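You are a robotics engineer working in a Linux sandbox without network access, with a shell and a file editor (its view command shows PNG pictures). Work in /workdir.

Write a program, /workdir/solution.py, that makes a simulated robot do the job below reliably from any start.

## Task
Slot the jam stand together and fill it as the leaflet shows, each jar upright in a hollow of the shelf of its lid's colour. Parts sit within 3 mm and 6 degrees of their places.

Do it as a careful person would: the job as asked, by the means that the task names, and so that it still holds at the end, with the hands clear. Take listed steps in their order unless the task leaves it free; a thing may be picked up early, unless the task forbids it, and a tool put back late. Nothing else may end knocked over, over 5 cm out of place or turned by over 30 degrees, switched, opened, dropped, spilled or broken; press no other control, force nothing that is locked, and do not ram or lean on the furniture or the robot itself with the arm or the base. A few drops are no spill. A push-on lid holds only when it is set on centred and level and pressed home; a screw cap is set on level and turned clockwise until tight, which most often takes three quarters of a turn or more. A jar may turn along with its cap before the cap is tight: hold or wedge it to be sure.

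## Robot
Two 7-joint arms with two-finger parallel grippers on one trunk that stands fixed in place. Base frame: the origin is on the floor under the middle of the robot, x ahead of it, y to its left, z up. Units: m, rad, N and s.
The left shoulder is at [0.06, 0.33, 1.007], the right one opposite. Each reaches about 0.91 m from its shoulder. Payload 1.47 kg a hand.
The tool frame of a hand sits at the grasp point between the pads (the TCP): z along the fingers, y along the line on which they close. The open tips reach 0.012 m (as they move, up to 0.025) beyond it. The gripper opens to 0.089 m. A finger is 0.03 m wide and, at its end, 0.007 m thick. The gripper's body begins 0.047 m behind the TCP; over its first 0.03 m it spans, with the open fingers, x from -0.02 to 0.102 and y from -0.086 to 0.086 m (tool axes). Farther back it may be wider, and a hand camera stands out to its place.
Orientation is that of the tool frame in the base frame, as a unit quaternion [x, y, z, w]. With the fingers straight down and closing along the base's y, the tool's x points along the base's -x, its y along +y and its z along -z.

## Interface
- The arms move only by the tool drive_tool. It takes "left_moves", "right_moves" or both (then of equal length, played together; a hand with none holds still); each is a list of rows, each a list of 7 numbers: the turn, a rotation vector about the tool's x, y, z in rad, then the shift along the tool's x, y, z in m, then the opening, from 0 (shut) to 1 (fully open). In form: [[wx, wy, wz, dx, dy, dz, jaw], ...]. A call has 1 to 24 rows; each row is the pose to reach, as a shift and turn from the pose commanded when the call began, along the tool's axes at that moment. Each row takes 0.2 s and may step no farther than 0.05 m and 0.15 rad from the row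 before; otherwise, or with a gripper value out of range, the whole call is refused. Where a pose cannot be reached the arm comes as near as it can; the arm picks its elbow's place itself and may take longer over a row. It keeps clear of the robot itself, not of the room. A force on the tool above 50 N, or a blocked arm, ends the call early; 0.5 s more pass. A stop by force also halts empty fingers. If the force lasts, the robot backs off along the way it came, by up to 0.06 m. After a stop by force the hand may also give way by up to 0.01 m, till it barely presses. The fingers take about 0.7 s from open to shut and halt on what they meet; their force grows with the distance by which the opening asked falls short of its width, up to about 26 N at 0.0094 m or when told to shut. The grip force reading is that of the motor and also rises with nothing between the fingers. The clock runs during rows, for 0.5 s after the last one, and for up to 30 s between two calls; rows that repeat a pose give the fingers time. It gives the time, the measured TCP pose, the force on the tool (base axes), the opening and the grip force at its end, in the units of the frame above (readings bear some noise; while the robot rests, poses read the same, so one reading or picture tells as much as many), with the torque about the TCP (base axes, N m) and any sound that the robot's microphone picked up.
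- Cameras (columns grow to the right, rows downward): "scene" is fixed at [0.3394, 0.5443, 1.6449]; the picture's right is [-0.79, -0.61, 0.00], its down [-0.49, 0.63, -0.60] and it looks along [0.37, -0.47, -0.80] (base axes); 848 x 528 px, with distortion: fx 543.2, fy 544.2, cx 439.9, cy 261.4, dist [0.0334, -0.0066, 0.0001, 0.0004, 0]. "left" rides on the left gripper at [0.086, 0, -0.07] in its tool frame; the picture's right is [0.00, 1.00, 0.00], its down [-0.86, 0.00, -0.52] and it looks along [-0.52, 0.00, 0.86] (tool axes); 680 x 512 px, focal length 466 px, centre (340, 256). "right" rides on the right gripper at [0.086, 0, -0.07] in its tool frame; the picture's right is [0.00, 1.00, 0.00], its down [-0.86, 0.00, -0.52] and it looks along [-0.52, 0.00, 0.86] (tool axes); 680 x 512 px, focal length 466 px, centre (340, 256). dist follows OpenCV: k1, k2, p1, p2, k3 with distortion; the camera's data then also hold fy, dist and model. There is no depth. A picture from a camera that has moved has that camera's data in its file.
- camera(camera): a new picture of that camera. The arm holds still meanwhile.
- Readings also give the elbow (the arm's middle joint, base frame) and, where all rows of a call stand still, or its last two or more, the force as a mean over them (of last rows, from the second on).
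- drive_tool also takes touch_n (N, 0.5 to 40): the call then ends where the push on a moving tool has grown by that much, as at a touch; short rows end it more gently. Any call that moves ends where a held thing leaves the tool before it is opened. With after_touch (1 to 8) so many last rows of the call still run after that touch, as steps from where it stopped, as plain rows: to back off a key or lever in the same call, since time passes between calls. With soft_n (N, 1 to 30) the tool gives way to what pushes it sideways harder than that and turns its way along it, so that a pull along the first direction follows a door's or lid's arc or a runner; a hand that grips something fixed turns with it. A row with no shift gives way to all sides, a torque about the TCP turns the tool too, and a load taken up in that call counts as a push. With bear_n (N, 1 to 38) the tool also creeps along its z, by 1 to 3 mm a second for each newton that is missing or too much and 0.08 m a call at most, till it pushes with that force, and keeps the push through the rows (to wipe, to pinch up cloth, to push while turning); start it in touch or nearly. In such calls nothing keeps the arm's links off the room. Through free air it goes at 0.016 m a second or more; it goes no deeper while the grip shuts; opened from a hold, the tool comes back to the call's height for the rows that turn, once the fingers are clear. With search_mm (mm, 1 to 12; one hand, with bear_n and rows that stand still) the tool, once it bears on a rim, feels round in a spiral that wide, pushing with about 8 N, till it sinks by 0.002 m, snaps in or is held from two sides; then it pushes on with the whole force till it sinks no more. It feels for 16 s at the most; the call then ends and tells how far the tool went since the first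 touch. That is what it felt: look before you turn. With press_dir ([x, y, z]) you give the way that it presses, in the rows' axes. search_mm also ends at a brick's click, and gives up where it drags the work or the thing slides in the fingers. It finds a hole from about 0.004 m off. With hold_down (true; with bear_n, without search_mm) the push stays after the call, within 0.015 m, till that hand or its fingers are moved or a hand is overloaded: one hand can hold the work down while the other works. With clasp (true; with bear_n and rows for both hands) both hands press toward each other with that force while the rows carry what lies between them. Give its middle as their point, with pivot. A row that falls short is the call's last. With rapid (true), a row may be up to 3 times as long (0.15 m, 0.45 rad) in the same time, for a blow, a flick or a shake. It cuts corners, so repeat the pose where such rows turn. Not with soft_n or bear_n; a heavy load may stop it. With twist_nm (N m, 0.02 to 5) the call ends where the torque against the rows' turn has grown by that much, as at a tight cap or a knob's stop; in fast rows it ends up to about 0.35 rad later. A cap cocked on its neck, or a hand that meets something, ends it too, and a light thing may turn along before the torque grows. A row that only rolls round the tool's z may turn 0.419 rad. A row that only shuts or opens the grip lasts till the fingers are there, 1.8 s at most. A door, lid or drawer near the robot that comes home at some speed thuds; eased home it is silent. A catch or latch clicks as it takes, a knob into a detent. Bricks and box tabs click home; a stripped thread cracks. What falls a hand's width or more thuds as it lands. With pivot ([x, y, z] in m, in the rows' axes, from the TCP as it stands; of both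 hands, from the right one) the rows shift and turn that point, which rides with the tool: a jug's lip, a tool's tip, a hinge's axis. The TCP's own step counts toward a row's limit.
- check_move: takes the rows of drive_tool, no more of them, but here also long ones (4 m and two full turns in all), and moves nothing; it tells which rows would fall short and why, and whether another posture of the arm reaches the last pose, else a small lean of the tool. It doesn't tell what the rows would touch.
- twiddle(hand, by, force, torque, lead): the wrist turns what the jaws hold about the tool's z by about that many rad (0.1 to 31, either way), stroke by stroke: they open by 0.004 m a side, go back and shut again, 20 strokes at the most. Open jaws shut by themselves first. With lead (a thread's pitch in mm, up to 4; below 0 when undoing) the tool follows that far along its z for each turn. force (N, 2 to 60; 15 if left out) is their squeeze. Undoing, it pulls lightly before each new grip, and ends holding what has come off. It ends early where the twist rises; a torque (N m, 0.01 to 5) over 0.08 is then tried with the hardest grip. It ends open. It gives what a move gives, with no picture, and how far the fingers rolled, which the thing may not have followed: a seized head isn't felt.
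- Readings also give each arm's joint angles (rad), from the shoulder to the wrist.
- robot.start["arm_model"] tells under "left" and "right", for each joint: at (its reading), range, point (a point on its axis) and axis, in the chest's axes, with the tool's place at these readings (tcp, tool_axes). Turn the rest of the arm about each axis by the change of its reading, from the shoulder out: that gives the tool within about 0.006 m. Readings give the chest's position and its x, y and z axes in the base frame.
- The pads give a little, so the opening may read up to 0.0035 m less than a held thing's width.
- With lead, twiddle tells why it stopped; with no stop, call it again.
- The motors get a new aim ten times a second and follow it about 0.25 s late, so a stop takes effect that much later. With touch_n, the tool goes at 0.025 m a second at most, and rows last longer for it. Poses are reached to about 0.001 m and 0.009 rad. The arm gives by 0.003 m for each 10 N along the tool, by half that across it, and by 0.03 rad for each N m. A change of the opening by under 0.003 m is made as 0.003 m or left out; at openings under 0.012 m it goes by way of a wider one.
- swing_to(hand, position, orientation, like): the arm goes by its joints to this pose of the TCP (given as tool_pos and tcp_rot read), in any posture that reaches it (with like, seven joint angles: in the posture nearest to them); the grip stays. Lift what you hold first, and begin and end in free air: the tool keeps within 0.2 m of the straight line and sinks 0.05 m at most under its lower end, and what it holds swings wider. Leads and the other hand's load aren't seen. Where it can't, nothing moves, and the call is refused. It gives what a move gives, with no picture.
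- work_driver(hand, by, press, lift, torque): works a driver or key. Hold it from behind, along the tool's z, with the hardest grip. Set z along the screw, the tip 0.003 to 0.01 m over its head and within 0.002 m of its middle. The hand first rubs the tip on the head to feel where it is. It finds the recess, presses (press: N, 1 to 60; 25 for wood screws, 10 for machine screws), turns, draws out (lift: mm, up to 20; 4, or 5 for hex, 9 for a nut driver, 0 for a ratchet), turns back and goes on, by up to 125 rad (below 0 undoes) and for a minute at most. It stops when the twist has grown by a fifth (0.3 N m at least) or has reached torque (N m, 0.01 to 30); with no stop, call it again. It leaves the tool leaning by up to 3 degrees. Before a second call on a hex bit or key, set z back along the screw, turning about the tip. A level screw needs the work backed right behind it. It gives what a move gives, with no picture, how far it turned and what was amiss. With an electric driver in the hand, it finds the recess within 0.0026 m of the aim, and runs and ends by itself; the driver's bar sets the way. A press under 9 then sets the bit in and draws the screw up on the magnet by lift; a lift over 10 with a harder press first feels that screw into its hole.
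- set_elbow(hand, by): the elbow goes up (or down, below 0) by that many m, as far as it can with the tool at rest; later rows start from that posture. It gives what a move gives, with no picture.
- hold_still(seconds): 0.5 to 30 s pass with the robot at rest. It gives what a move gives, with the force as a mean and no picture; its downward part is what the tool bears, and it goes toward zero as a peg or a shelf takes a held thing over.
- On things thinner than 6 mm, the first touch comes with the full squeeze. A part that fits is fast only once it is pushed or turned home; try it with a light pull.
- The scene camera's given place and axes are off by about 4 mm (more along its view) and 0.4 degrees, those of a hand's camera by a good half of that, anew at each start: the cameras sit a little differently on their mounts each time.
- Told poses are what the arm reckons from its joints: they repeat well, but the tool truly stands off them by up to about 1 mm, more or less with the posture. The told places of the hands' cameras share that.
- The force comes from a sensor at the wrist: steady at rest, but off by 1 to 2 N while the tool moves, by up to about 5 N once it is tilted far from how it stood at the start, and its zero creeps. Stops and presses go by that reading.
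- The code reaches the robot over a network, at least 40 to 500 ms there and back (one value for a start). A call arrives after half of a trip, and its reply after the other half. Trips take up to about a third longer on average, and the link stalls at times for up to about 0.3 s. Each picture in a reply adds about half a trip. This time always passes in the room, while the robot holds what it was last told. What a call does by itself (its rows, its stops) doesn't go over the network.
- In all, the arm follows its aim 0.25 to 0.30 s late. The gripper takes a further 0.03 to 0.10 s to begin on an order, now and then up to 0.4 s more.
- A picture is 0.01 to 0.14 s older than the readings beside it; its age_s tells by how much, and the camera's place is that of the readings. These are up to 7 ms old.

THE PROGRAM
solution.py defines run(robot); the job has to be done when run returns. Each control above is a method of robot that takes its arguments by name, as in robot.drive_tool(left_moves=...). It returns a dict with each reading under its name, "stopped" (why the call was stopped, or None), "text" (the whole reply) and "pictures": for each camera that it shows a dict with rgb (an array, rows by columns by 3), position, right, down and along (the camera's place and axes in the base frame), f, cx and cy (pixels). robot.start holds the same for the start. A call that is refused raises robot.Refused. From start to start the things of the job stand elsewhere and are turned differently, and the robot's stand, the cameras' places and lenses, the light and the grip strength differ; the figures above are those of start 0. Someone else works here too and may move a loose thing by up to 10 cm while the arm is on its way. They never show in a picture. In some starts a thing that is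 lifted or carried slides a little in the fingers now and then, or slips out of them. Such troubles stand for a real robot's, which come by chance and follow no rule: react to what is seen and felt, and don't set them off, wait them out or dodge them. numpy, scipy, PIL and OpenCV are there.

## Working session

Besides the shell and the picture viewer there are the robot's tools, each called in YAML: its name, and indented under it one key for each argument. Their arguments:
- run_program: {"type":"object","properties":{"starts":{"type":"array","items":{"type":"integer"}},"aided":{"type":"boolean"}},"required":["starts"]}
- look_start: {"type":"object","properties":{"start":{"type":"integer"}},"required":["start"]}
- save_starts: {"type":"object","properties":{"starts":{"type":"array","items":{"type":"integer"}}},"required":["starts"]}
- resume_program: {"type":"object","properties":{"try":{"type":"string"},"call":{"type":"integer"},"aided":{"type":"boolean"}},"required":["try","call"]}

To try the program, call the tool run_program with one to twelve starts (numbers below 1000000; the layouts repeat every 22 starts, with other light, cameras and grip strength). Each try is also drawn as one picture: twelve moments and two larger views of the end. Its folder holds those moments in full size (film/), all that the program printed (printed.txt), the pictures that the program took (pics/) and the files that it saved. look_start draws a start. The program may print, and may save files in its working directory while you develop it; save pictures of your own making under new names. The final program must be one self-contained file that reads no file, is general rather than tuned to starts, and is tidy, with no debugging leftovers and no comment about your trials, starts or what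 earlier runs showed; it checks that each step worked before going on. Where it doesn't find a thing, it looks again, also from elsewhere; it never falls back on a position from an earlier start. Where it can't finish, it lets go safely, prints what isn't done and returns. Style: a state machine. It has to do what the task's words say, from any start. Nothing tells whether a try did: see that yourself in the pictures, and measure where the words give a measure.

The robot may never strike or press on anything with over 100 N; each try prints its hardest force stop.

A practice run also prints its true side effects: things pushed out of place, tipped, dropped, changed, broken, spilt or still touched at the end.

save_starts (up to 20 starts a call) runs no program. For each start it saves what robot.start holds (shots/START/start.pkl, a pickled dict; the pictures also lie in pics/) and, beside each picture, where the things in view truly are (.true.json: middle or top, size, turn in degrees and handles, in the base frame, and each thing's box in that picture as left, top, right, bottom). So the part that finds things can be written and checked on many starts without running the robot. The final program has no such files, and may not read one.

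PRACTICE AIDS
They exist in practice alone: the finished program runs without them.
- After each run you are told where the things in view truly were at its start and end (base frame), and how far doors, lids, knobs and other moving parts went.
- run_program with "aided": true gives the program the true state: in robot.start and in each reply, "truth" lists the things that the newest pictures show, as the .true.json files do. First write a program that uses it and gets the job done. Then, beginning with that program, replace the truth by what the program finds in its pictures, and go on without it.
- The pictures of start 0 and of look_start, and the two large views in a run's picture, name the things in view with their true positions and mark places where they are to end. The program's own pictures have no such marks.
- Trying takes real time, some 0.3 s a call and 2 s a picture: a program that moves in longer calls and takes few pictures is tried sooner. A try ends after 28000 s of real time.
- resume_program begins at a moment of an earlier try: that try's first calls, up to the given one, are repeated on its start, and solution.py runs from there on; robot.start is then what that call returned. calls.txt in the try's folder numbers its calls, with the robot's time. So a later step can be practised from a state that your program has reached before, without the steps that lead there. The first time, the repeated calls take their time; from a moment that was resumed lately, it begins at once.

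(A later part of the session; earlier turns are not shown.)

```bash
cd /workdir && cat src/a_core.py src/b_parts.py; cat build.sh
```

```text
import contextlib
import copy
import itertools
from collections import Counter
from dataclasses import dataclass, replace
from enum import Enum, auto

import cv2
import numpy as np
from scipy import ndimage
from scipy.spatial.transform import Rotation

MM = 1e-3
DEG = np.pi / 180
UP = np.array([0.0, 0.0, 1.0])


# ---------------------------------------------------------------- poses (4 x 4)

def pose(position=(0, 0, 0), axes=None):
    T = np.eye(4)
    T[:3, 3] = position
    if axes is not None:
        T[:3, :3] = axes
    return T


def turn(vector):
    return Rotation.from_rotvec(vector).as_matrix()


def level(x, y, z, yaw=0.0):
    return pose((x, y, z), turn((0, 0, yaw)))


def inverse(T):
    return np.linalg.inv(T)


def apply(T, points):
    return np.asarray(points) @ T[:3, :3].T + T[:3, 3]


def moved(T, shift):
    return pose(T[:3, 3] + shift, T[:3, :3])


def twist_of(T):
    """Rotation vector and shift of a pose, as one row of six."""
    return np.r_[Rotation.from_matrix(T[:3, :3]).as_rotvec(), T[:3, 3]]


def from_twist(twist):
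    return pose(twist[3:], turn(twist[:3]))


def adjoint(T):
    """Carries a twist from T's own frame into the frame that T is given in."""
    R = T[:3, :3]
    return np.block([[R, 0 * R], [np.cross(T[:3, 3], R.T).T, R]])


def yaw_of(T):
    return np.arctan2(T[1, 0], T[0, 0])


def wrap(angle):
    return (angle + np.pi) % (2 * np.pi) - np.pi


def gap(A, B):
    """Distance and angle between two poses."""
    twist = twist_of(inverse(A) @ B)
    return np.linalg.norm(twist[3:]), np.linalg.norm(twist[:3])


def blend(A, B, share):
    return A @ from_twist(twist_of(inverse(A) @ B) * share)


def hand_down(heading, lean=0.0):
    """Tool axes with the camera on the side of `heading`, fingers swung that way by `lean`."""
    return turn((0, 0, heading)) @ turn((0, -lean, 0)) @ np.diag([1.0, -1.0, -1.0])


def heading_of(T):
    return np.arctan2(T[0, 1], -T[1, 1])


# ---------------------------------------------------------------- boxes

@dataclass
class Boxes:
    """Oriented boxes: centres (n, 3), axes as columns (n, 3, 3), half sizes (n, 3)."""
    centre: np.ndarray
    axes: np.ndarray
    half: np.ndarray

    @staticmethod
    def of(spans):
        """From rows of x0, x1, y0, y1, z0, z1 in millimetres."""
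        s = np.array(spans, float).reshape(-1, 3, 2) * MM
        return Boxes(s.mean(2), np.tile(np.eye(3), (len(s), 1, 1)), abs(s[..., 1] - s[..., 0]) / 2)

    @staticmethod
    def join(sets):
        sets = [NOTHING, *sets]
        return Boxes(*(np.concatenate([getattr(b, k) for b in sets]) for k in ("centre", "axes", "half")))

    def at(self, T):
        return Boxes(apply(T, self.centre), T[:3, :3] @ self.axes, self.half)

    def grown(self, margin):
        return Boxes(self.centre, self.axes, self.half + margin)

    def clearance(self, other, cap=0.03):
        """Least separation from the other boxes (below 0 where they cut), at most `cap`."""
        reach_a = np.einsum("nij,nj->ni", abs(self.axes), self.half)
        reach_b = np.einsum("nij,nj->ni", abs(other.axes), other.half)
        apart = abs(other.centre[None] - self.centre[:, None]) - reach_a[:, None] - reach_b[None]
        i, j = np.nonzero(apart.max(2) < cap)
        if not len(i):
            return cap
        A, B = self.axes[i].transpose(0, 2, 1), other.axes[j].transpose(0, 2, 1)
        crossed = np.cross(A[:, :, None], B[:, None]).reshape(-1, 9, 3)
        length = np.linalg.norm(crossed, axis=2, keepdims=True)
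        lines = np.concatenate([A, B, np.where(length > 1e-3, crossed / (length + 1e-12), A[:, :1])], 1)
        apart = (abs(np.einsum("nki,ni->nk", lines, other.centre[j] - self.centre[i]))
                 - np.einsum("nkj,nj->nk", abs(lines @ self.axes[i]), self.half[i])
                 - np.einsum("nkj,nj->nk", abs(lines @ other.axes[j]), other.half[j]))
        return min(cap, apart.max(1).min())

    def contain(self, points):
        return (abs((points - self.centre[:, None]) @ self.axes) < self.half[:, None]).all(2).any(0)

    def hide(self, eye, points, slack=0.3 * MM):
        """Which points lie behind one of the boxes, seen from `eye`."""
        if not len(self.half) or not len(points):
            return np.zeros(len(points), bool)
        start = np.einsum("ni,nij->nj", eye - self.centre, self.axes)[:, None]
        ray = (points - eye) @ self.axes
        ray = np.where(abs(ray) < 1e-9, 1e-9, ray)
        half = (self.half - slack)[:, None]
        t0, t1 = (-half - start) / ray, (half - start) / ray
        enter, leave = np.minimum(t0, t1).max(2), np.maximum(t0, t1).min(2)
        return ((enter < leave) & (enter < 1) & (leave > 0)).any(0)


NOTHING = Boxes.of([])


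def cylinder(radius, z0, z1):
    """Four crossed boxes that enclose an upright cylinder (millimetres)."""
    slab = Boxes.of([(-radius, radius, -0.415 * radius, 0.415 * radius, z0, z1)])
    return Boxes.join(slab.at(level(0, 0, 0, k * np.pi / 4)) for k in range(4))


def rod(a, b, radius):
    z = (b - a) / np.linalg.norm(b - a)
    x = np.cross(z, UP if abs(z[2]) < 0.9 else (1.0, 0.0, 0.0))
    x /= np.linalg.norm(x)
    return Boxes(((a + b) / 2)[None], np.array([x, np.cross(z, x), z]).T[None],
                 np.array([[radius, radius, np.linalg.norm(b - a) / 2]]))


# ---------------------------------------------------------------- the gripper's shape

FULL_OPENING = 0.089


def tip_reach(opening):
    """How far the finger tips stand beyond the TCP at an opening."""
    return np.sqrt(0.0547 ** 2 - (opening / 2 - 0.0095) ** 2) - 0.030


def pad_boxes(opening):
    w, t = opening / 2 / MM, tip_reach(opening) / MM
    return Boxes.of([(-15, 15, s * w, s * (w + 7), t - 40, t) for s in (-1, 1)])


def hand_boxes(opening, camera=True):
    """All of the gripper but its pads."""
    w, t = opening / 2 / MM, tip_reach(opening) / MM
    elbow = 55 + 0.72 * w
    spans = [(-23, 34, -52, 52, -85, -47), (-37, 37, -52, 52, -150, -85), (-38, 38, -53, 53, -190, -150),
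             (-58, -30, -18, 18, -122, -83)]
    if camera:
        spans += [(72, 109, -15, 15, -101, -65), (34, 80, -6, 6, -130, -88)]
    for s in (-1, 1):
        spans += [(-8, 8, s * (w + 7), s * (w + 13), t - 42, t - 8),
                  (-16, 16, s * (w + 1), s * (w + 18), -50, t - 40),
                  (-7, 7, s * (w + 18), s * (w + 30), -50, t - 46),
                  (-7, 7, s * (w + 18), s * elbow, -92, t - 57)]
    return Boxes.of(spans)


def gripper_boxes(opening, camera=True):
    return Boxes.join([pad_boxes(opening), hand_boxes(opening, camera)])


# ---------------------------------------------------------------- arm kinematics

UPPER_ARM = np.array([0.0525, 0.0, 0.293])
FOREARM = np.array([-0.0775, 0.0, 0.3425])
WRIST_TO_TCP = np.array([-0.076, 0.0, 0.2468])
STRAIGHT_ELBOW = np.arctan2(UPPER_ARM[0], UPPER_ARM[2]) - np.arctan2(FOREARM[0], FOREARM[2])


class Kinematics:
    """Closed-form postures of one arm, one for each angle of its last joint."""

    def __init__(self, model, chest):
        self.shoulder = np.array(model["point"][0]) + chest
        self.range = np.array(model["range"])
        sign = np.sign(model["axis"][0][2])
        self.signs = np.array([sign, 1, sign, 1, sign, 1, sign])
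        self.roll = np.linspace(-2.95, 2.95, 119)
        self.unroll = turn(np.outer(-self.roll, UP))

    def tool_at(self, joints):
        links = [(0, 0, 0), (0, 0, 0), UPPER_ARM, FOREARM, (0, 0, 0), WRIST_TO_TCP, (0, 0, 0)]
        T = pose(self.shoulder)
        for k, (angle, link) in enumerate(zip(joints * self.signs, links)):
            T = T @ pose(axes=turn((0, angle, 0) if k % 2 else angle * UP)) @ pose(link)
        return T @ level(0, 0, 0, np.pi)

    def postures(self, T):
        """Joint angles (n, 7), elbows and wrists (n, 3) of the postures that reach T."""
        R6 = T[:3, :3] @ np.diag([-1.0, -1.0, 1.0]) @ self.unroll
        reach = T[:3, 3] - R6 @ WRIST_TO_TCP - self.shoulder
        a, b = np.linalg.norm(UPPER_ARM), np.linalg.norm(FOREARM)
        cosine = ((reach ** 2).sum(1) - a * a - b * b) / (2 * a * b)
        keep = np.tile(np.flatnonzero(abs(cosine) < 1), 2)
        if not len(keep):
            return np.zeros((0, 7)), np.zeros((0, 3)), np.zeros((0, 3))
        side = np.repeat([-1, 1], len(keep) // 2)
        R6, reach, q7 = R6[keep], reach[keep], self.roll[keep]
        q4 = STRAIGHT_ELBOW + np.arccos(cosine[keep])
        unbend = turn(np.outer(-q4, (0, 1, 0)))
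        g = unbend @ UPPER_ARM + FOREARM
        rx, rz = (reach * R6[..., 0]).sum(1), (reach * R6[..., 2]).sum(1)
        ratio = g[:, 2] / np.hypot(rx, rz)
        q6 = wrap(side * np.arccos(np.clip(ratio, -1, 1)) - np.arctan2(rx, rz))
        z4 = np.cos(q6)[:, None] * R6[..., 2] - np.sin(q6)[:, None] * R6[..., 0]
        x4 = (reach - g[:, 2:] * z4) / g[:, :1]
        y4 = np.cross(z4, x4)
        q5 = np.arctan2(-(x4 * R6[..., 1]).sum(1), (y4 * R6[..., 1]).sum(1))
        R3 = np.stack([x4, y4, z4], 2) @ unbend
        q1, q2 = np.arctan2(R3[:, 1, 2], R3[:, 0, 2]), np.arccos(np.clip(R3[:, 2, 2], -1, 1))
        q3 = np.arctan2(R3[:, 2, 1], -R3[:, 2, 0])
        back = abs(q1) + abs(q3) > np.pi
        q1, q2, q3 = wrap(q1 + back * np.pi), np.where(back, -q2, q2), wrap(q3 + back * np.pi)
        q = np.stack([q1, q2, q3, q4, q5, q6, q7], 1) * self.signs
        good = (abs(ratio) < 1) & (q > self.range[:, 0] + 0.1).all(1) & (q < self.range[:, 1] - 0.1).all(1)
        return q[good], (self.shoulder + R3 @ UPPER_ARM)[good], (self.shoulder + reach)[good]

    def best(self, T):
        """(strain, joints, elbow, wrist) of the easiest elbow-up posture at T, or None."""
        q, elbow, wrist = self.postures(T)
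        good = elbow[:, 2] > (self.shoulder[2] + wrist[:, 2]) / 2 + 0.03
        good &= (q[:, 3] > 0.68) & (q[:, 3] < 2.8) & (abs(q[:, 4]) < 2.2)
        if not good.any():
            return None
        q, elbow, wrist = q[good], elbow[good], wrist[good]
        strain = (4 * np.maximum(1.15 - q[:, 3], 0) ** 2 + 4 * np.maximum(q[:, 3] - 2.6, 0) ** 2
                  + 0.05 * q[:, 2] ** 2 + 0.05 * q[:, 4] ** 2 + np.maximum(abs(q[:, 6]) - 2.3, 0) ** 2
                  + np.maximum(0.3 - q[:, 5], 0) ** 2)
        k = np.argmin(strain)
        return strain[k], q[k], elbow[k], wrist[k]

    def bearing(self, point):
        return np.arctan2(*(point - self.shoulder)[1::-1])

    def within_reach(self, T):
        """T, drawn toward the middle of the arm's range as far as it takes to reach it with some slack."""
        radius = np.linalg.norm((T[:3, 3] - self.shoulder)[:2])
        outward = apply(level(0, 0, 0, self.bearing(T[:3, 3])), (1, 0, 0))
        for shift in np.arange(0, 0.48 - radius, np.copysign(5 * MM, 0.48 - radius)):
            if self.best(moved(T, shift * outward)) is not None:
                return moved(T, shift * outward)
        return T


# ---------------------------------------------------------------- the kit's shapes

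@dataclass
class Edges:
    """Points on edges, each with its direction, its two faces' normals and widths, and a tone.

    The tone is +1 where the first face is the brighter one, -1 where it is the darker, else 0.
    """
    point: np.ndarray
    along: np.ndarray
    normals: np.ndarray
    widths: np.ndarray
    tone: np.ndarray

    @staticmethod
    def line(a, b, normals, widths, tone=0, step=3.0):
        """From a to b in millimetres, with the first face on the left as seen from outside."""
        a, b = np.array(a, float), np.array(b, float)
        length = np.linalg.norm(b - a)
        n = max(1, int(length / step))
        points = a + np.outer((np.arange(n) + 0.5) / n, b - a)
        return Edges(points * MM, np.tile((b - a) / length, (n, 1)), np.tile(np.array(normals, float), (n, 1, 1)),
                     np.tile(np.array(widths) * MM, (n, 1)), np.full(n, tone))

    @staticmethod
    def join(sets):
        return Edges(*map(np.concatenate, zip(*(vars(edges).values() for edges in sets))))

    def only(self, keep):
        return Edges(*(value[keep] for value in vars(self).values()))

    def at(self, T):
        R = T[:3, :3]
        return Edges(apply(T, self.point), self.along @ R.T, self.normals @ R.T, self.widths, self.tone)


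def rectangle(x, y, width, depth, cut=0.0):
    """Corners, anticlockwise; `cut` bevels them."""
    a, b = width / 2, depth / 2
    half = [(a, cut - b), (a, b - cut), (a - cut, b), (cut - a, b)] if cut else [(a, -b), (a, b)]
    return np.vstack([half, -np.array(half)]) + (x, y)


def polygon(x, y, radius, sides):
    angles = np.arange(sides) * 2 * np.pi / sides
    return np.c_[x + radius * np.cos(angles), y + radius * np.sin(angles)]


def marking(corners, tone, step=3.0):
    """Outline of a hole (tone -1) or a label (tone +1) in a top face at z = 0."""
    return Edges.join(Edges.line((*a, 0), (*b, 0), (UP, UP), (1e3, 1e3), tone, step)
                      for a, b in zip(corners, np.roll(corners, -1, 0)))


def prism(corners, z0, z1, step=3.0, rounded=False):
    """Outer edges of an extruded outline; with `rounded`, all but those of its bevelled corners."""
    run = np.roll(corners, -1, 0) - corners
    length = np.linalg.norm(run, axis=1)
    wall = np.c_[run[:, 1], -run[:, 0], 0 * length] / length[:, None]
    lines = []
    for k, a in enumerate(corners):
        b = a + run[k]
        if not rounded or length[k] > 20:
            lines += [Edges.line((*a, z1), (*b, z1), (UP, wall[k]), (50, z1 - z0), 0, step),
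                      Edges.line((*b, z0), (*a, z0), (-UP, wall[k]), (50, z1 - z0), 0, step)]
        if not rounded and np.cross(wall[k - 1], wall[k])[2] > 0:
            lines.append(Edges.line((*a, z0), (*a, z1), wall[[k - 1, k]], length[[k - 1, k]], 0, step / 2))
    return Edges.join(lines)


def loft(rings):
    """Outline of a softly edged body through rings (corners, z) from the bottom up; it has no creases."""
    rings = np.array([np.c_[corners, np.full(len(corners), z)] for corners, z in rings])
    run = np.roll(rings, -1, 1) - rings
    walls = np.cross(run[1:], np.diff(rings, axis=0))
    cap = np.broadcast_to(UP, rings[:1].shape)
    faces = np.concatenate([-cap, walls / np.linalg.norm(walls, axis=2, keepdims=True), cap])
    return Edges.join(Edges.line(rings[i, k], rings[i, k] + run[i, k], faces[[i + 1, i], k], (0.01, 0.01))
                      for i, k in np.ndindex(rings.shape[:2]))


@dataclass(eq=False)
class Shape:
    edges: Edges
    boxes: Boxes
    convex: bool = False
    glossy: bool = False    # a wall that shows as a narrow strip mirrors what lies behind it


SLOT_X = 96
STEP_Y = {"purple": 61, "orange": 0, "red": -61}
STEP_Z = {"purple": 92.3, "orange": 64.3, "red": 36.3}
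HOLLOW_X = (-58, 0, 58)
TAB, STEM, CROWN = 12, 10.7, 2.5
SHELF_THICKNESS, HOLLOW_DEPTH, JAR_HEIGHT = 10, 6, 42
SHELF_UNDERSIDE = pose(-SHELF_THICKNESS * MM * UP, turn((np.pi, 0, 0)))


def foot_shape():
    """Origin in the middle of the top face, y toward the back."""
    slots = [marking(rectangle(x, y, 10.4, depth), -1)
             for x in (-SLOT_X, SLOT_X) for y, depth in ((45, 61.4), (-60, 31.4))]
    body = prism(rectangle(0, 0, 230, 210, 8), -17.5, 0, step=6, rounded=True)
    return Shape(Edges.join([body, *slots, marking(rectangle(0, -94.2, 100.4, 16.2), 1, 4)]),
                 Boxes.of([(-115, 115, -105, 105, -20, 0)]))


def side_shape():
    """Origin in the middle of the body's lower edge, y toward the high end."""
    outline, spans, tabs = [(-91.3, 0)], [], []
    for a, b in ((-75, -45), (15, 75)):
        outline += [(a, 0), (a, -TAB), (b, -TAB), (b, 0)]
        spans.append((-4.5, 4.5, a, b, -TAB, 1))
    outline.append((91.3, 0))
    for y, z in zip(STEP_Y.values(), STEP_Z.values()):
        outline += [(outline[-1][0], z), (y - 30.3, z)]
        spans += [(-4.5, 4.5, y - 30.5, 91.5, 0, z), (-4.5, 4.5, y - 11, y + 11, z - 1, z + STEM)]
        stem = rectangle(0, y, 9, 22)
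        corners = prism(stem, z, z + STEM)
        crown = loft([(stem, z), (stem, z + STEM), (rectangle(0, y, 6.6, 19.6), z + STEM + CROWN)])
        tabs += [corners.only(corners.along[:, 2] > 0.9), crown.only(crown.point[:, 2] > (z + 1) * MM)]
    body = prism(np.array(outline), -4.5, 4.5).at(pose(axes=np.roll(np.eye(3), 1, 0)))
    under_tab = (body.normals[..., 2].max(1) > 0.9) & (abs((body.point[:, 1] / MM + 30.5) % 61 - 30.5) < 11.5)
    return Shape(Edges.join([body.only(~under_tab), *tabs]), Boxes.of(spans))


def shelf_shape():
    """Origin in the middle of the top face, x along its length."""
    holes = [marking(rectangle(x, 0, 10.4, 23.4), -1) for x in (-SLOT_X, SLOT_X)]
    holes += [slot.at(SHELF_UNDERSIDE) for slot in holes]
    holes += [marking(polygon(x, 0, 20, 16), -1, 2.5) for x in HOLLOW_X]
    body = prism(rectangle(0, 0, 220, 58, 4), -SHELF_THICKNESS, 0, step=4, rounded=True)
    spans = [(-90.8, 90.8, -29, 29), (-110, -101.2, -29, 29), (101.2, 110, -29, 29),
             (-110, 110, -29, -11.7), (-110, 110, 11.7, 29)]
    return Shape(Edges.join([body, *holes]), Boxes.of([(*span, -SHELF_THICKNESS, 0) for span in spans]), glossy=True)


def jar_shape():
    """Origin in the middle of the lid."""
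    profiles = ((19, -10), (18.7, -1.2), (17.5, 0)), ((17, -JAR_HEIGHT), (18.85, -39), (18.85, -20))
    lid, glass = (loft([(polygon(0, 0, radius, 48), z) for radius, z in profile]) for profile in profiles)
    skirt = lid.point[:, 2] < -9 * MM
    lid.normals[skirt, 1], lid.widths[skirt] = lid.normals[skirt, 0], 1.0
    flanks = Edges.join(prism(polygon(0, 0, 18.85, 48), *span, step=5) for span in ((-39, -16), (-10, -1)))
    flanks = replace(flanks, widths=flanks.widths / 100).only(flanks.along[:, 2] > 0.9)
    edges = [lid, glass.only(glass.point[:, 2] < -30 * MM), flanks, marking(polygon(0, 0, 15.1, 48), 1)]
    return Shape(Edges.join(edges), cylinder(19, -JAR_HEIGHT, 0), convex=True)


FOOT, SIDE, SHELF, JAR = foot_shape(), side_shape(), shelf_shape(), jar_shape()
#!/bin/sh
# build.sh [dev [STOP_AFTER [DROPS e.g. 1,2]]]
cd /workdir; cat src/[a-z]_*.py > solution.py
if [ "$1" = dev ]; then cat src/log.py >> solution.py; echo "STOP_AFTER=${2:-0}; DROPS=[${3}]" >> solution.py; fi
python3 -m py_compile solution.py && wc -l solution.py
```

```bash
cd /workdir && cat src/g_job.py
```

```text
# ---------------------------------------------------------------- choosing the next transfer

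@dataclass
class Transfer:
    """One part's way to a seat or, without one, to a berth or to the other hand's `onward` transfer."""
    cost: float
    part: Part
    seat: Seat
    arm: Arm
    grasp: Grasp
    start: np.ndarray
    end: np.ndarray
    onward: "Transfer" = None
    in_hand: np.ndarray = None
    setbacks: int = 0


class Planner:
    def __init__(self, world, arms):
        self.world, self.arms = world, arms
        self.penalties = Counter()

    def holds(self, part, T):
        """(effort, way round) for each arm and grasp that can hold the part where it lies at T."""
        obstacles = self.world.solids(part)
        ways = {(arm, grasp): easiest(arm.kinematics, part.shape, T, grasp, obstacles)
                for arm in self.arms for grasp in GRASPS[part.shape]}
        return {key: way for key, way in ways.items() if way[0] < np.inf}

    def link(self, part, seat, picks, places):
        """The easiest transfer by a hold that is common to both ends, or None."""
        return cheapest(Transfer(self.price(key, picks) + places[key][0], part, seat, *key, start, places[key][1])
                        for key, (_, start) in picks.items() if key in places)

    def price(self, key, holds):
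        return key[1].cost + self.penalties[key] + holds[key][0]

    def stopovers(self, part, places):
        """The holds at each free berth, with the cost of going on from there added to their efforts."""
        world = self.world
        for berth in world.berths:
            if berth.shape is part.shape and part.shape.boxes.at(berth.pose).clearance(world.solids(part)) > 2 * MM:
                holds = self.holds(part, berth.pose)
                rest = self.link(part, None, holds, places)
                if rest:
                    yield {key: (effort + rest.cost + 0.5, T) for key, (effort, T) in holds.items()}

    def pass_on(self, part, picks, ends):
        """The easiest transfer in which one hand passes the part to the other for one of the ends, or None."""
        place = np.clip(self.world.foot.pose[:2, 3], (0.45, -0.12), (0.55, 0.12))
        gives = [Transfer(self.price(key, picks), part, None, *key, picks[key][1], None) for key in picks]
        takes = [Transfer(self.price(key, holds), part, seat, *key, None, holds[key][1])
                 for seat, holds in ends for key in holds]
        pairs = [(give, take) for give in gives for take in takes if give.arm is not take.arm
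                 and not (give.grasp.in_hollow or take.grasp.in_hollow)]

        def meetings():
            for give, take in sorted(pairs, key=lambda pair: pair[0].cost + pair[1].cost)[:1500]:
                for way in ways_round(np.eye(4), min(SYMMETRY[part.shape], 4)):
                    if leave_room((give.grasp, take.grasp), way):
                        strain, T = meeting((give.arm.kinematics, take.arm.kinematics),
                                            (give.grasp.tool, way @ take.grasp.tool), place)
                        if T is not None:
                            yield replace(give, cost=give.cost + take.cost + strain + 1.5, end=T,
                                          onward=replace(take, start=T @ way))

        return cheapest(itertools.islice(meetings(), 12))

    def way_to(self, seat, part, picks, places):
        """The first leg of a part's easiest way: straight, by way of a berth, or through the other hand."""
        ends = [(seat, places), *((None, holds) for holds in self.stopovers(part, places))]
        best = cheapest(self.link(part, end, picks, holds) for end, holds in ends)
        return best if best and best.cost < 4 else cheapest([best, self.pass_on(part, picks, ends)])

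    def transfer_of(self, parts, seats):
        """The easiest transfer of one of the parts toward the hardest of the seats, or None."""
        picks = {part: self.holds(part, part.pose) for part in parts}
        options = []
        for seat in seats if parts else ():
            places = self.holds(parts[0], self.world.goal(seat))
            best = cheapest(self.link(part, seat, picks[part], places) for part in parts)
            if not best or best.cost > 2:
                best = cheapest(self.way_to(seat, part, picks[part], places) for part in parts)
            options.append(best)
        return max(filter(None, options), key=lambda transfer: transfer.cost, default=None)

    def next_transfer(self):
        """A transfer for the leaflet's next step; a fallen part goes before the others."""
        seats, parts = self.world.next_step()
        strays = [part for part in parts if np.dot(gap(part.pose, resting(part.shape, part.pose)), (1, 0.1)) > 8 * MM]
        return self.transfer_of(strays, seats) or self.transfer_of([p for p in parts if p not in strays], seats)


def cheapest(transfers):
    return min(filter(None, transfers), key=lambda transfer: transfer.cost, default=None)


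# ---------------------------------------------------------------- the job

class State(Enum):
    SURVEY = auto()
    SEEK = auto()
    PLAN = auto()
    APPROACH = auto()
    GRASP = auto()
    HAND_OVER = auto()
    CARRY = auto()
    SEAT = auto()
    RELEASE = auto()
    CHECK = auto()
    INSPECT = auto()
    PRESS = auto()
    RECOVER = auto()
    FINISH = auto()
    END = auto()


STATIONS = [("right", [(0.50, -0.42), (0.70, -0.15)]), ("left", [(0.50, 0.30), (0.72, 0.15)]),
            ("left", [(0.66, 0.42), (0.40, 0.10)]), ("right", [(0.40, -0.20), (0.62, -0.55)])]
VANTAGES = sorted(itertools.product(*2 * [np.arange(-5, 6) * 0.04], (0, 0.04, 0.08)),
                  key=lambda offset: np.linalg.norm(offset) + offset[2])
SIDE_VIEWS = np.array([(-0.03, -0.18, 0.31), (-0.17, 0, 0.31), (-0.03, 0.18, 0.31)])
TIPS_CLEAR = {SIDE: 0.06, SHELF: 0.022, JAR: 0.042}
HELD_DOUBT = {SIDE: spread(0.1, 0.1, 0.3, 0.2), SHELF: spread(0.6, 0.6, 0.7, 0.7), JAR: spread(0.25, 0.25, 0.5, 0.4)}
PASSED_DOUBT = spread(1, 1, 2, 2)
SLIDING = np.diag([1.5 * DEG, 6 * DEG, 0.3 * DEG, 4 * MM, 0.3 * MM, 4 * MM])
PROBES = np.vstack([[0, 0], [0, 0], polygon(0, 0, 1.0, 4), polygon(0, 0, 1.8, 6)]) * MM
HOME_PUSHES = {SIDE: [(8, 0.8 * MM), (14, 2.5 * MM)], SHELF: [(8, 0.8 * MM), (13, 1.4 * MM)], JAR: [(6, 2.2 * MM)]}
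MOST_SETBACKS = 10
MOST_PUSHES = 3
LONGEST_NUDGE = 4 * MM
NUDGE_FORCE = 10
PRESS_FORCE = 20


class Job:
    """The state machine: each state is a method that returns the next one, or raises a Setback."""

    def __init__(self, robot):
        self.arms = {hand: Arm(robot, hand) for hand in ("left", "right")}
        self.arm = self.arms["right"]
        self.world = World()
        self.planner = Planner(self.world, self.arms.values())
        self.transfer = None
        self.places = []
        self.inspected = False
        self.setbacks, self.pushed = Counter(), Counter()

    def run(self):
        state = State.SURVEY
        while state is not State.END:
            try:
                state = getattr(self, state.name.lower())()
            except Setback as trouble:
                print(f"{state.name}: {trouble}")
                state = State.RECOVER if self.may_try_again() else State.FINISH

    def may_try_again(self, weight=1):
        progress = len(self.world.stand())
        self.setbacks[progress] += weight
        return self.setbacks[progress] < MOST_SETBACKS

    # -- moving about and looking

    def body(self, arm):
        """The hand with its load, in the tool's frame, and all that they must keep clear of."""
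        load = [part for part in self.world.parts if part.held and arm is self.transfer.arm]
        boxes = [part.shape.boxes.at(self.transfer.in_hand) for part in load]
        return Boxes.join([gripper_boxes(max(arm.opening, arm.width)), *boxes]), self.world.solids(*load)

    def travel(self, arm, goal):
        """Take a hand and its load to a pose, once the other arm is out of the way."""
        for other in self.arms.values():
            if other is not arm and goal is not arm.rest and other.distance(other.rest) > 0.03:
                self.travel(other, other.rest)
        self.arm = arm
        high = max(arm.aim[2, 3], goal[2, 3]) > SWING_HEIGHT + 0.02
        if arm.grip is None and (high or arm.twisted() and arm.distance(goal) > 0.12):
            arm.swing_over(goal)
        room = 0.015 if arm.grip is None else 0.022
        try:
            arm.drive(route(arm.kinematics, arm.aim, goal, *self.body(arm), room))
        except FellShort:
            arm.turn_over(goal)
            arm.drive(route(arm.kinematics, arm.aim, goal, *self.body(arm), room))

    def look_down(self, arm, target, offsets, headings=(0.0,)):
        views = []
        for offset, heading in itertools.product(offsets, headings):
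            tool = viewpoint(arm.kinematics, np.array(target), offset, heading, self.world.backdrop())
            if tool is not None:
                arm.opening = FULL_OPENING
                with contextlib.suppress(FellShort):
                    self.travel(arm, tool)
                views.append(arm.look())
        return views

    def look_round(self, target):
        """Close pictures of a place from three sides, by the nearer arm."""
        arm = min(self.arms.values(), key=lambda arm: np.linalg.norm(target - arm.kinematics.shoulder))
        return self.look_down(arm, target, SIDE_VIEWS @ self.world.outward().T)

    def look_at(self, arm, near, *groups):
        """A picture from the pose nearest to `near` from which each group of parts can be measured in all directions."""
        body, obstacles = self.body(arm)
        obstacles = Boxes.join([obstacles, self.world.backdrop()])
        near = arm.kinematics.within_reach(near)
        best, firmest = near, 0
        for tool in (moved(near, offset) for offset in VANTAGES):
            if arm.kinematics.best(tool) and body.at(tool).clearance(obstacles) > 0.015:
                self.follow(tool)
                firm = min(self.world.firmness(arm.outlook(tool), group) for group in groups)
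                if firm > firmest + 3:
                    best, firmest = tool, firm
                if firmest > 20:
                    break
        self.travel(arm, best)
        arm.settle()
        self.follow(arm.pose)
        return arm.look()

    def follow(self, tool):
        if self.transfer and self.transfer.part.held:
            self.transfer.part.pose = tool @ self.transfer.in_hand

    def calibrate_camera(self, arm, views):
        """Correct a camera's mount by its pictures of the flat parts."""
        marks = [part for part in self.world.parts if part.shape in (FOOT, SHELF)]
        for part in marks:
            part.pose = resting(part.shape, part.pose)
        for _ in range(2):
            fits = [(view, part, refit([view], part.shape, part.pose, spread(1, 5, 10, 10), self.world.solids(part)))
                    for view in views for part in marks]
            sightings = [(view, part, seen) for view, part, seen in fits if seen.support > 0.76 and seen.count > 120]
            if len({view for view, _, _ in sightings}) < 3:
                return
            arm.mount, arm.calibrated = calibrate(sightings), True
            for view, part, seen in sightings:
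                part.pose = resting(part.shape, view.told @ arm.mount @ inverse(view.camera) @ seen.pose)
            for view in views:
                view.mount = arm.mount

    def start_seeking(self):
        """List the places to search: where a part was lost or its like lie, then farther and farther off."""
        world = self.world
        leads = sorted(world.lost[::-1] + world.parts, key=lambda part: not world.lacks(part.shape))
        first, *known = (part.pose[:2, 3] for part in leads)
        self.places = []
        for place in [first, *sorted(known, key=lambda xy: np.linalg.norm(xy - first)), *polygon(*first, 0.25, 6)]:
            place = np.append(np.clip(place, *WORK_AREA + [[0.1], [-0.1]]), TABLE_Z + 0.03)
            if all(np.linalg.norm(place - other) > 0.14 for other in self.places):
                self.places.append(place)
        return State.SEEK

    # -- finding the parts

    def survey(self):
        """Look over the table with each hand's camera, calibrate it, and find the parts."""
        world = self.world
        for hand, places in STATIONS:
            arm = self.arms[hand]
            if arm.calibrated:
                continue
            views = [view for place in places for view in self.look_down(arm, (*place, TABLE_Z), [0.53 * UP])]
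            for view in views:
                world.discover_resting([view], WORK_AREA, (FOOT, SHELF), spread(0.3, 2, 4, 5))
            marks = [part.pose[:3, 3] for part in world.parts if part.shape in (FOOT, SHELF)]
            if marks:
                nearest = min(marks, key=lambda mark: np.linalg.norm(mark - arm.kinematics.shoulder))
                views += self.look_down(arm, nearest, [0.33 * UP], (-1.3, 0.0, 1.3))
                self.calibrate_camera(arm, views)
            if arm.calibrated:
                world.discover_resting(views, WORK_AREA)
        require(all(arm.calibrated for arm in self.arms.values()), "too little is seen to calibrate the cameras")
        return self.start_seeking() if world.missing() else State.PLAN

    def seek(self):
        """Look closely at one place for the parts that are missing, however they lie."""
        world, place = self.world, self.places.pop(0)
        views = self.look_round(place)
        if views:
            self.take_stock(views, place)
        return State.SEEK if world.missing() and self.places else State.PLAN

    def take_stock(self, views, place):
        """What is lost is sought first, as it may hide others; then whatever else turns out to be gone."""
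        world, area = self.world, around(place, 0.2)
        world.register(views)
        world.discover_anyhow(views, area)
        lost = world.missing()
        world.review(views, place)
        if world.missing() != lost:
            world.discover_anyhow(views, area)
        world.fill_seats()

    def plan(self):
        world = self.world
        self.transfer = None
        if not world.foot:
            return State.FINISH
        world.berths = world.berths or [copy.copy(part) for part in world.parts]
        if not self.inspected and (world.complete() or self.faults()):
            return State.INSPECT
        if world.complete():
            return State.FINISH
        self.transfer = self.planner.next_transfer()
        if self.transfer:
            return State.APPROACH if self.transfer.seat or self.may_try_again() else State.FINISH
        for part in world.next_step()[1]:
            world.forget(part)
        return self.start_seeking() if self.may_try_again(4) else State.FINISH

    # -- taking a part

    def grasp_pose(self, off=0.0):
        move = self.transfer
        move.part.pose = nearest_way(move.part.shape, move.part.pose, move.start)
        tool = move.part.pose @ move.grasp.tool
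        return moved(tool, off * way_out(tool))

    def approach(self):
        """Measure the part from above it, and once more with the fingers just over it."""
        arm, part = self.transfer.arm, self.transfer.part
        arm.opening = self.transfer.grasp.opening
        view = self.look_at(arm, self.grasp_pose(0.11), [part])
        require(self.world.sees(view, part, spread(0.1, 1, 3, 0.4)), f"the {part} is not where it was")
        require(colour_of([view], part.shape, part.pose) in (part.colour, None), f"this is no {part}")
        self.travel(arm, arm.kinematics.within_reach(self.grasp_pose(TIPS_CLEAR[part.shape])))
        require(self.world.sees(arm.look(), part, spread(0.05, 0.1, 0.5, 0.2)), f"the {part} is not where it was")
        return State.GRASP

    def grasp(self):
        move = self.transfer
        arm, part, grasp = move.arm, move.part, move.grasp
        tool = self.grasp_pose()
        advance = (tip_reach(grasp.width) - tip_reach(grasp.opening)) * -tool[2, 2]
        arm.drive([self.grasp_pose(0.02), self.grasp_pose(-advance - 3 * MM) if grasp.in_hollow else tool], touch_n=3)
        require(arm.pose[2, 3] - tool[2, 3] < 2 * MM, f"the fingers met something above the {part}")
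        if grasp.in_hollow:
            arm.shift((advance + 0.8 * MM) * UP)
        require(arm.close_on(grasp), f"the fingers did not close on the {part}")
        self.world.sees(arm.look(), part, spread(0.05, 0.2, 0.7, 0.2))
        move.start, move.in_hand, part.held = part.pose, inverse(arm.pose) @ part.pose, True
        arm.shift(0.02 * UP, pace=0.005)
        return State.HAND_OVER if move.onward else State.CARRY

    def hand_over(self):
        """Turn a fallen part the right way up by passing it to the other hand."""
        give, take = self.transfer, self.transfer.onward
        part, idle = give.part, take
        give.arm.rise(SWING_HEIGHT - give.arm.aim[2, 3])
        require(give.arm.holding(), "the part left the fingers")
        try:
            take.arm.set_opening(take.grasp.opening)
            give.arm.turn_over(give.end @ inverse(give.in_hand))
            take.arm.turn_over(backed(take.start @ take.grasp.tool, STAND_BACK))
            part.pose = nearest_way(part.shape, give.arm.pose @ give.in_hand, take.start)
            for back in (0.07, 0.0):
                view = take.arm.look()
                view.screens = Boxes.join([view.screens, gripper_boxes(give.arm.width).grown(3 * MM).at(give.arm.pose)])
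                require(give.arm.holding() and self.world.sees(view, part, PASSED_DOUBT, starts=30),
                        f"the {part} is not seen in the fingers")
                take.arm.drive([backed(part.pose @ take.grasp.tool, back)], touch_n=5)
            require(take.arm.distance(part.pose @ take.grasp.tool) < 4 * MM and take.arm.close_on(take.grasp),
                    f"the other hand got no hold of the {part}")
            take.start, take.in_hand = take.end, inverse(take.arm.pose) @ part.pose
            self.transfer, self.arm, idle = take, take.arm, give
        finally:
            idle.arm.set_opening(idle.grasp.opening)
            idle.arm.drive([backed(idle.arm.aim, STAND_BACK)], pace=0.015)
            idle.arm.turn_over(idle.arm.rest)
            self.arm.turn_over(self.transfer.start @ self.transfer.grasp.tool)
        return State.CARRY

    # -- putting it in

    def check_load(self, view):
        """Measure how the part sits in the fingers, where it may have slid."""
        move = self.transfer
        arm, part = move.arm, move.part
        self.follow(arm.pose)
        slid, cover = adjoint(moved(arm.pose, -part.pose[:3, 3])) @ SLIDING, self.world.cover(part)
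        seen = refit([view], part.shape, part.pose, HELD_DOUBT[part.shape], cover)
        seen = bettered(seen, (refit([view], part.shape, moved(part.pose, -drop * MM * UP), slid, cover,
                                     reaches=(14, 8, 5, 3, 2, 2)) for drop in (0, 3, 6, 10, 15, 20, 25, 30)))
        require(seen.support > 0.55, f"the {part} is not seen in the fingers")
        part.pose, move.in_hand = seen.pose, inverse(arm.pose) @ seen.pose

    def seat_pose(self, off=0.0):
        """The tool's pose with the part home, or above that; there a shelf keeps off the step behind it."""
        move = self.transfer
        shift = off * UP
        if move.seat:
            move.end = nearest_way(move.part.shape, self.world.goal(move.seat), move.end)
            if off and move.part.shape is SHELF:
                shift -= 5 * MM * self.world.foot.pose[:3, 1]
        return moved(move.end @ inverse(move.in_hand), shift)

    def carry(self):
        """Bring the part over its place, and measure both there with the same camera."""
        move, world = self.transfer, self.world
        view = self.look_at(move.arm, self.seat_pose(0.06), world.stand() if move.seat else [move.part])
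        self.check_load(view)
        if move.seat:
            require(world.locate_stand([view]), "the stand is not where it was")
            for bearer in world.bearers(move.seat):
                world.sees(view, bearer.part, spread(0.05, 0.1, 0.4, 0.2))
        self.travel(move.arm, self.seat_pose(DEPTH[move.part.shape] + 12 * MM))
        return State.SEAT

    def seat(self):
        """Lower the part lightly till it goes in, feeling round where it meets the rim, then push it home."""
        move = self.transfer
        arm, depth = move.arm, DEPTH[move.part.shape]

        def lower(force, slack):
            if arm.pose[2, 3] - home[2, 3] > slack:
                arm.bear_down(home, force)
            return arm.pose[2, 3] - home[2, 3] <= slack

        for probe in PROBES:
            arm.drive([self.seat_pose(depth + 4 * MM)], touch_n=3)
            self.check_load(arm.look())
            home = moved(self.seat_pose(), (*probe, 0))
            arm.drive([moved(home, (depth + 3 * MM) * UP)], pace=3 * MM)
            if lower(3, depth - 3 * MM) or lower(5, depth - 3 * MM):
                break
            arm.drive([moved(home, (depth + 4 * MM) * UP)])
        else:
            raise Setback(f"the {move.part} does not go in")
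        for force, slack in HOME_PUSHES[move.part.shape]:
            lower(force, slack)
        return State.RELEASE

    def release(self):
        move = self.transfer
        arm, part = move.arm, move.part
        part.pose, part.held, self.inspected = move.end, False, False
        arm.set_opening(move.grasp.opening)
        arm.shift(0.02 * way_out(arm.aim), pace=0.007)
        arm.rise(0.09)
        return State.CHECK

    def check(self):
        move, world = self.transfer, self.world
        view = self.look_at(move.arm, move.arm.aim, [move.part], world.stand() if move.seat else [move.part])
        require(not move.seat or world.locate_stand([view]), "the stand is not where it was")
        require(world.sees(view, move.part, spread(0.5, 0.5, 1, 1)), f"the {move.part} is not where it was put")
        world.fill_seats()
        require(not move.seat or move.seat.part, f"the {move.part} does not sit in its place")
        self.planner.penalties.clear()
        if move.part.shape is not JAR or world.complete():
            self.pushed.clear()
        return State.INSPECT if move.seat and move.seat.shape is SHELF else State.PLAN

    # -- truing up

    def faults(self):
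        return [fault for fault in self.world.faults() if self.pushed[fault[1:]] < MOST_PUSHES]

    def inspect(self):
        """Measure the stand and each part in it from three sides."""
        world = self.world
        middle = apply(world.foot.pose, 0.06 * UP)
        lost = world.missing()
        self.take_stock(self.look_round(middle), middle)
        if world.missing() - lost:
            return self.start_seeking() if self.may_try_again() else State.FINISH
        self.inspected = True
        return State.PRESS if self.faults() else State.PLAN

    def press(self):
        """Push the spot that is farthest off toward its place with the shut fingers."""
        world = self.world
        distance, seat, push = max(self.faults(), key=lambda fault: fault[0])
        self.pushed[seat, push] += 1
        obstacles = world.solids(seat.part) if seat.shape is SHELF else world.solids()
        ways = [(effort(arm.kinematics, seat.part.pose @ tool, 0.0, obstacles) + skew(tool), arm, tool)
                for arm in self.arms.values() for tool in push.tools]
        cost, arm, tool = min(ways, key=lambda way: way[0])
        if cost == np.inf:
            return State.PRESS if self.faults() else State.PLAN
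        arm.opening = 0.0
        view = self.look_at(arm, moved(seat.part.pose @ tool, 0.08 * UP), world.stand())
        require(world.locate_stand([view]), "the stand is not where it was")
        ready, way = seat.part.pose @ tool, seat.part.pose[:3, :3] @ push.way
        self.travel(arm, moved(ready, 0.025 * UP))
        arm.drive([ready], touch_n=3)
        require(arm.pose[2, 3] - ready[2, 3] < 2 * MM, f"the fingers met something above the {seat.part}")
        if push.way[2]:
            arm.shift(-15 * MM * UP, pace=3 * MM, touch_n=3)
            arm.bear_down(moved(arm.aim, -distance * UP), PRESS_FORCE)
        else:
            arm.push((PUSH_GAP + min(distance, LONGEST_NUDGE)) * way, NUDGE_FORCE)
        arm.drive([ready], pace=5 * MM)
        arm.rise(0.08)
        return State.INSPECT

    # -- setbacks and the end

    def withdraw(self):
        """Set down whatever the hand still has, and lift it clear."""
        arm = self.arm
        arm.set_opening(arm.opening)
        if arm.width > arm.opening + 4 * MM:
            arm.shift((TABLE_Z - arm.aim[2, 3]) * UP, touch_n=3)
            arm.set_opening(min(arm.width + 12 * MM, FULL_OPENING))
        for part in self.world.parts:
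            part.held = False
        arm.rise(min(0.08, SWING_HEIGHT - arm.aim[2, 3]))

    def recover(self):
        """With the part still in hand, try once more and then take it back; else go and look for it."""
        move, arm = self.transfer, self.arm
        self.inspected = False
        if move:
            move.setbacks += 1
            self.planner.penalties[move.arm, move.grasp] += 0.4
            self.follow(move.arm.pose)
            if arm.holding() and move.setbacks < 4:
                if move.setbacks > 1:
                    move.seat, move.onward, move.end = None, None, move.start
                return State.HAND_OVER if move.onward else State.CARRY
        self.withdraw()
        self.transfer = None
        if move:
            self.world.forget(move.part)
            return self.start_seeking()
        if not all(arm.calibrated for arm in self.arms.values()):
            return State.SURVEY
        return State.SEEK if self.places and self.world.missing() else State.PLAN

    def finish(self):
        try:
            self.withdraw()
            for arm in self.arms.values():
                if arm.distance(arm.rest) > 0.03:
                    self.travel(arm, arm.rest)
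        except Setback as trouble:
            print(f"Not done: the hands could not be parked, as {trouble}.")
        empty = [str(Part(seat.shape, seat.colour, None)) for seat in self.world.seats if seat.part is None]
        askew = {str(seat.part) for distance, seat, _ in self.world.faults() if distance > 3 * MM}
        if empty:
            print("Not done: still to be put in:", ", ".join(empty))
        if askew:
            print("Not done: more than 3 mm off:", ", ".join(askew))
        if not empty and not askew:
            print("The stand is built and filled.")
        return State.END


def run(robot):
    Job(robot).run()
```

```bash
cd /workdir && cat pr.sh tmp/tz.py; sh pr.sh 036_93 | tail -40
```

```text
#!/bin/sh
# presses of a run with the offsets before and after
awk '/^!! press/{on=1; print last; print} /  off si/{last=$0; if(after){print; after=0}} on&&/ T[0-9]+ |!! PRESS/{print} /^INSPECT|^RECOVER/{if(on)after=1; on=0}' runs/$(echo $1|sed 's/_/_start/')/log.txt | uniq | sed 's/the force on the tool changed by as much.*/TOUCH/; s/ ja\[.*//' | cut -c1-125
import sys,re; sys.path.insert(0,'/workdir')
exec(open('/workdir/vt.py').read())
run=sys.argv[1].replace('_','_start'); last=None
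for i,p in enumerate(pics(run)):
    T={t['name']:t for t in p['truth'] or []}
    if 'slate foot' not in T or not int(sys.argv[2])<p['n']<int(sys.argv[3]): continue
    f=T['slate foot']; F=[q for k,c,q,h in p['parts'] if k=='foot'][0].copy(); F[:2,3]=f['centre'][:2]
    s=' '.join(f"{c} {apply(inverse(F),np.array(t['centre']))[0]*1e3:.0f} z{t['foot_top_z']} tilt{t.get('tilt')}" for c in('purple','orange','red') for t in [T.get(c+' jar shelf')] if t and t['centre'][2]>.79)
    if s!=last: print(p['n'],p['state'],s)
    last=s
  off si[2.0 -0.1 -0.0] si[1.4 -0.0 -0.0] sh[1.6 -0.1 -0.3] sh[1.3 -0.6 2.1]
!! press [('1.6', 'purple shelf', 1), ('2.2', 'orange shelf', -3), ('2.1', 'orange shelf', -3)]
  #175 t337 r n1 T3 at[711.8 -138.4 877.0] err[-0.1 0.1 -0.4] F[0.2 0.3 0.1] w0.0  
  #176 t339 r n1 T3 at[712.4 -138.8 866.1] err[0.5 -0.3 3.7] F[0.1 0.4 1.3] w0.0  TOUCH
  #177 t342 r n2 T20 at[711.2 -138.7 865.9] err[11.7 3.5 36.0] F[-0.1 0.0 1.7] w0.0  TOUCH
  off si[2.3 -0.2 -0.0] si[2.2 -0.1 -0.0] sh[2.1 -0.1 -0.3] sh[1.5 -0.3 -0.4]
!! press [('2.1', 'purple shelf', 1)]
  #193 t378 r n1 T3 at[523.5 -156.9 890.8] err[0.2 -0.3 -0.1] F[-0.3 -0.1 0.1] w0.0  
  #194 t379 r n1 T10 at[527.6 -156.9 891.5] err[-0.3 0.8 0.6] F[-0.5 -0.1 0.6] w0.0  
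  #195 t380 r n1 T10 at[528.4 -157.4 891.3] err[-0.3 0.5 0.4] F[-0.7 0.2 0.2] w0.0  
  off si[0.2 -0.1 -0.0] si[0.4 -0.1 -0.0] sh[0.4 -0.1 -0.5] sh[0.3 -0.2 -0.6]
```

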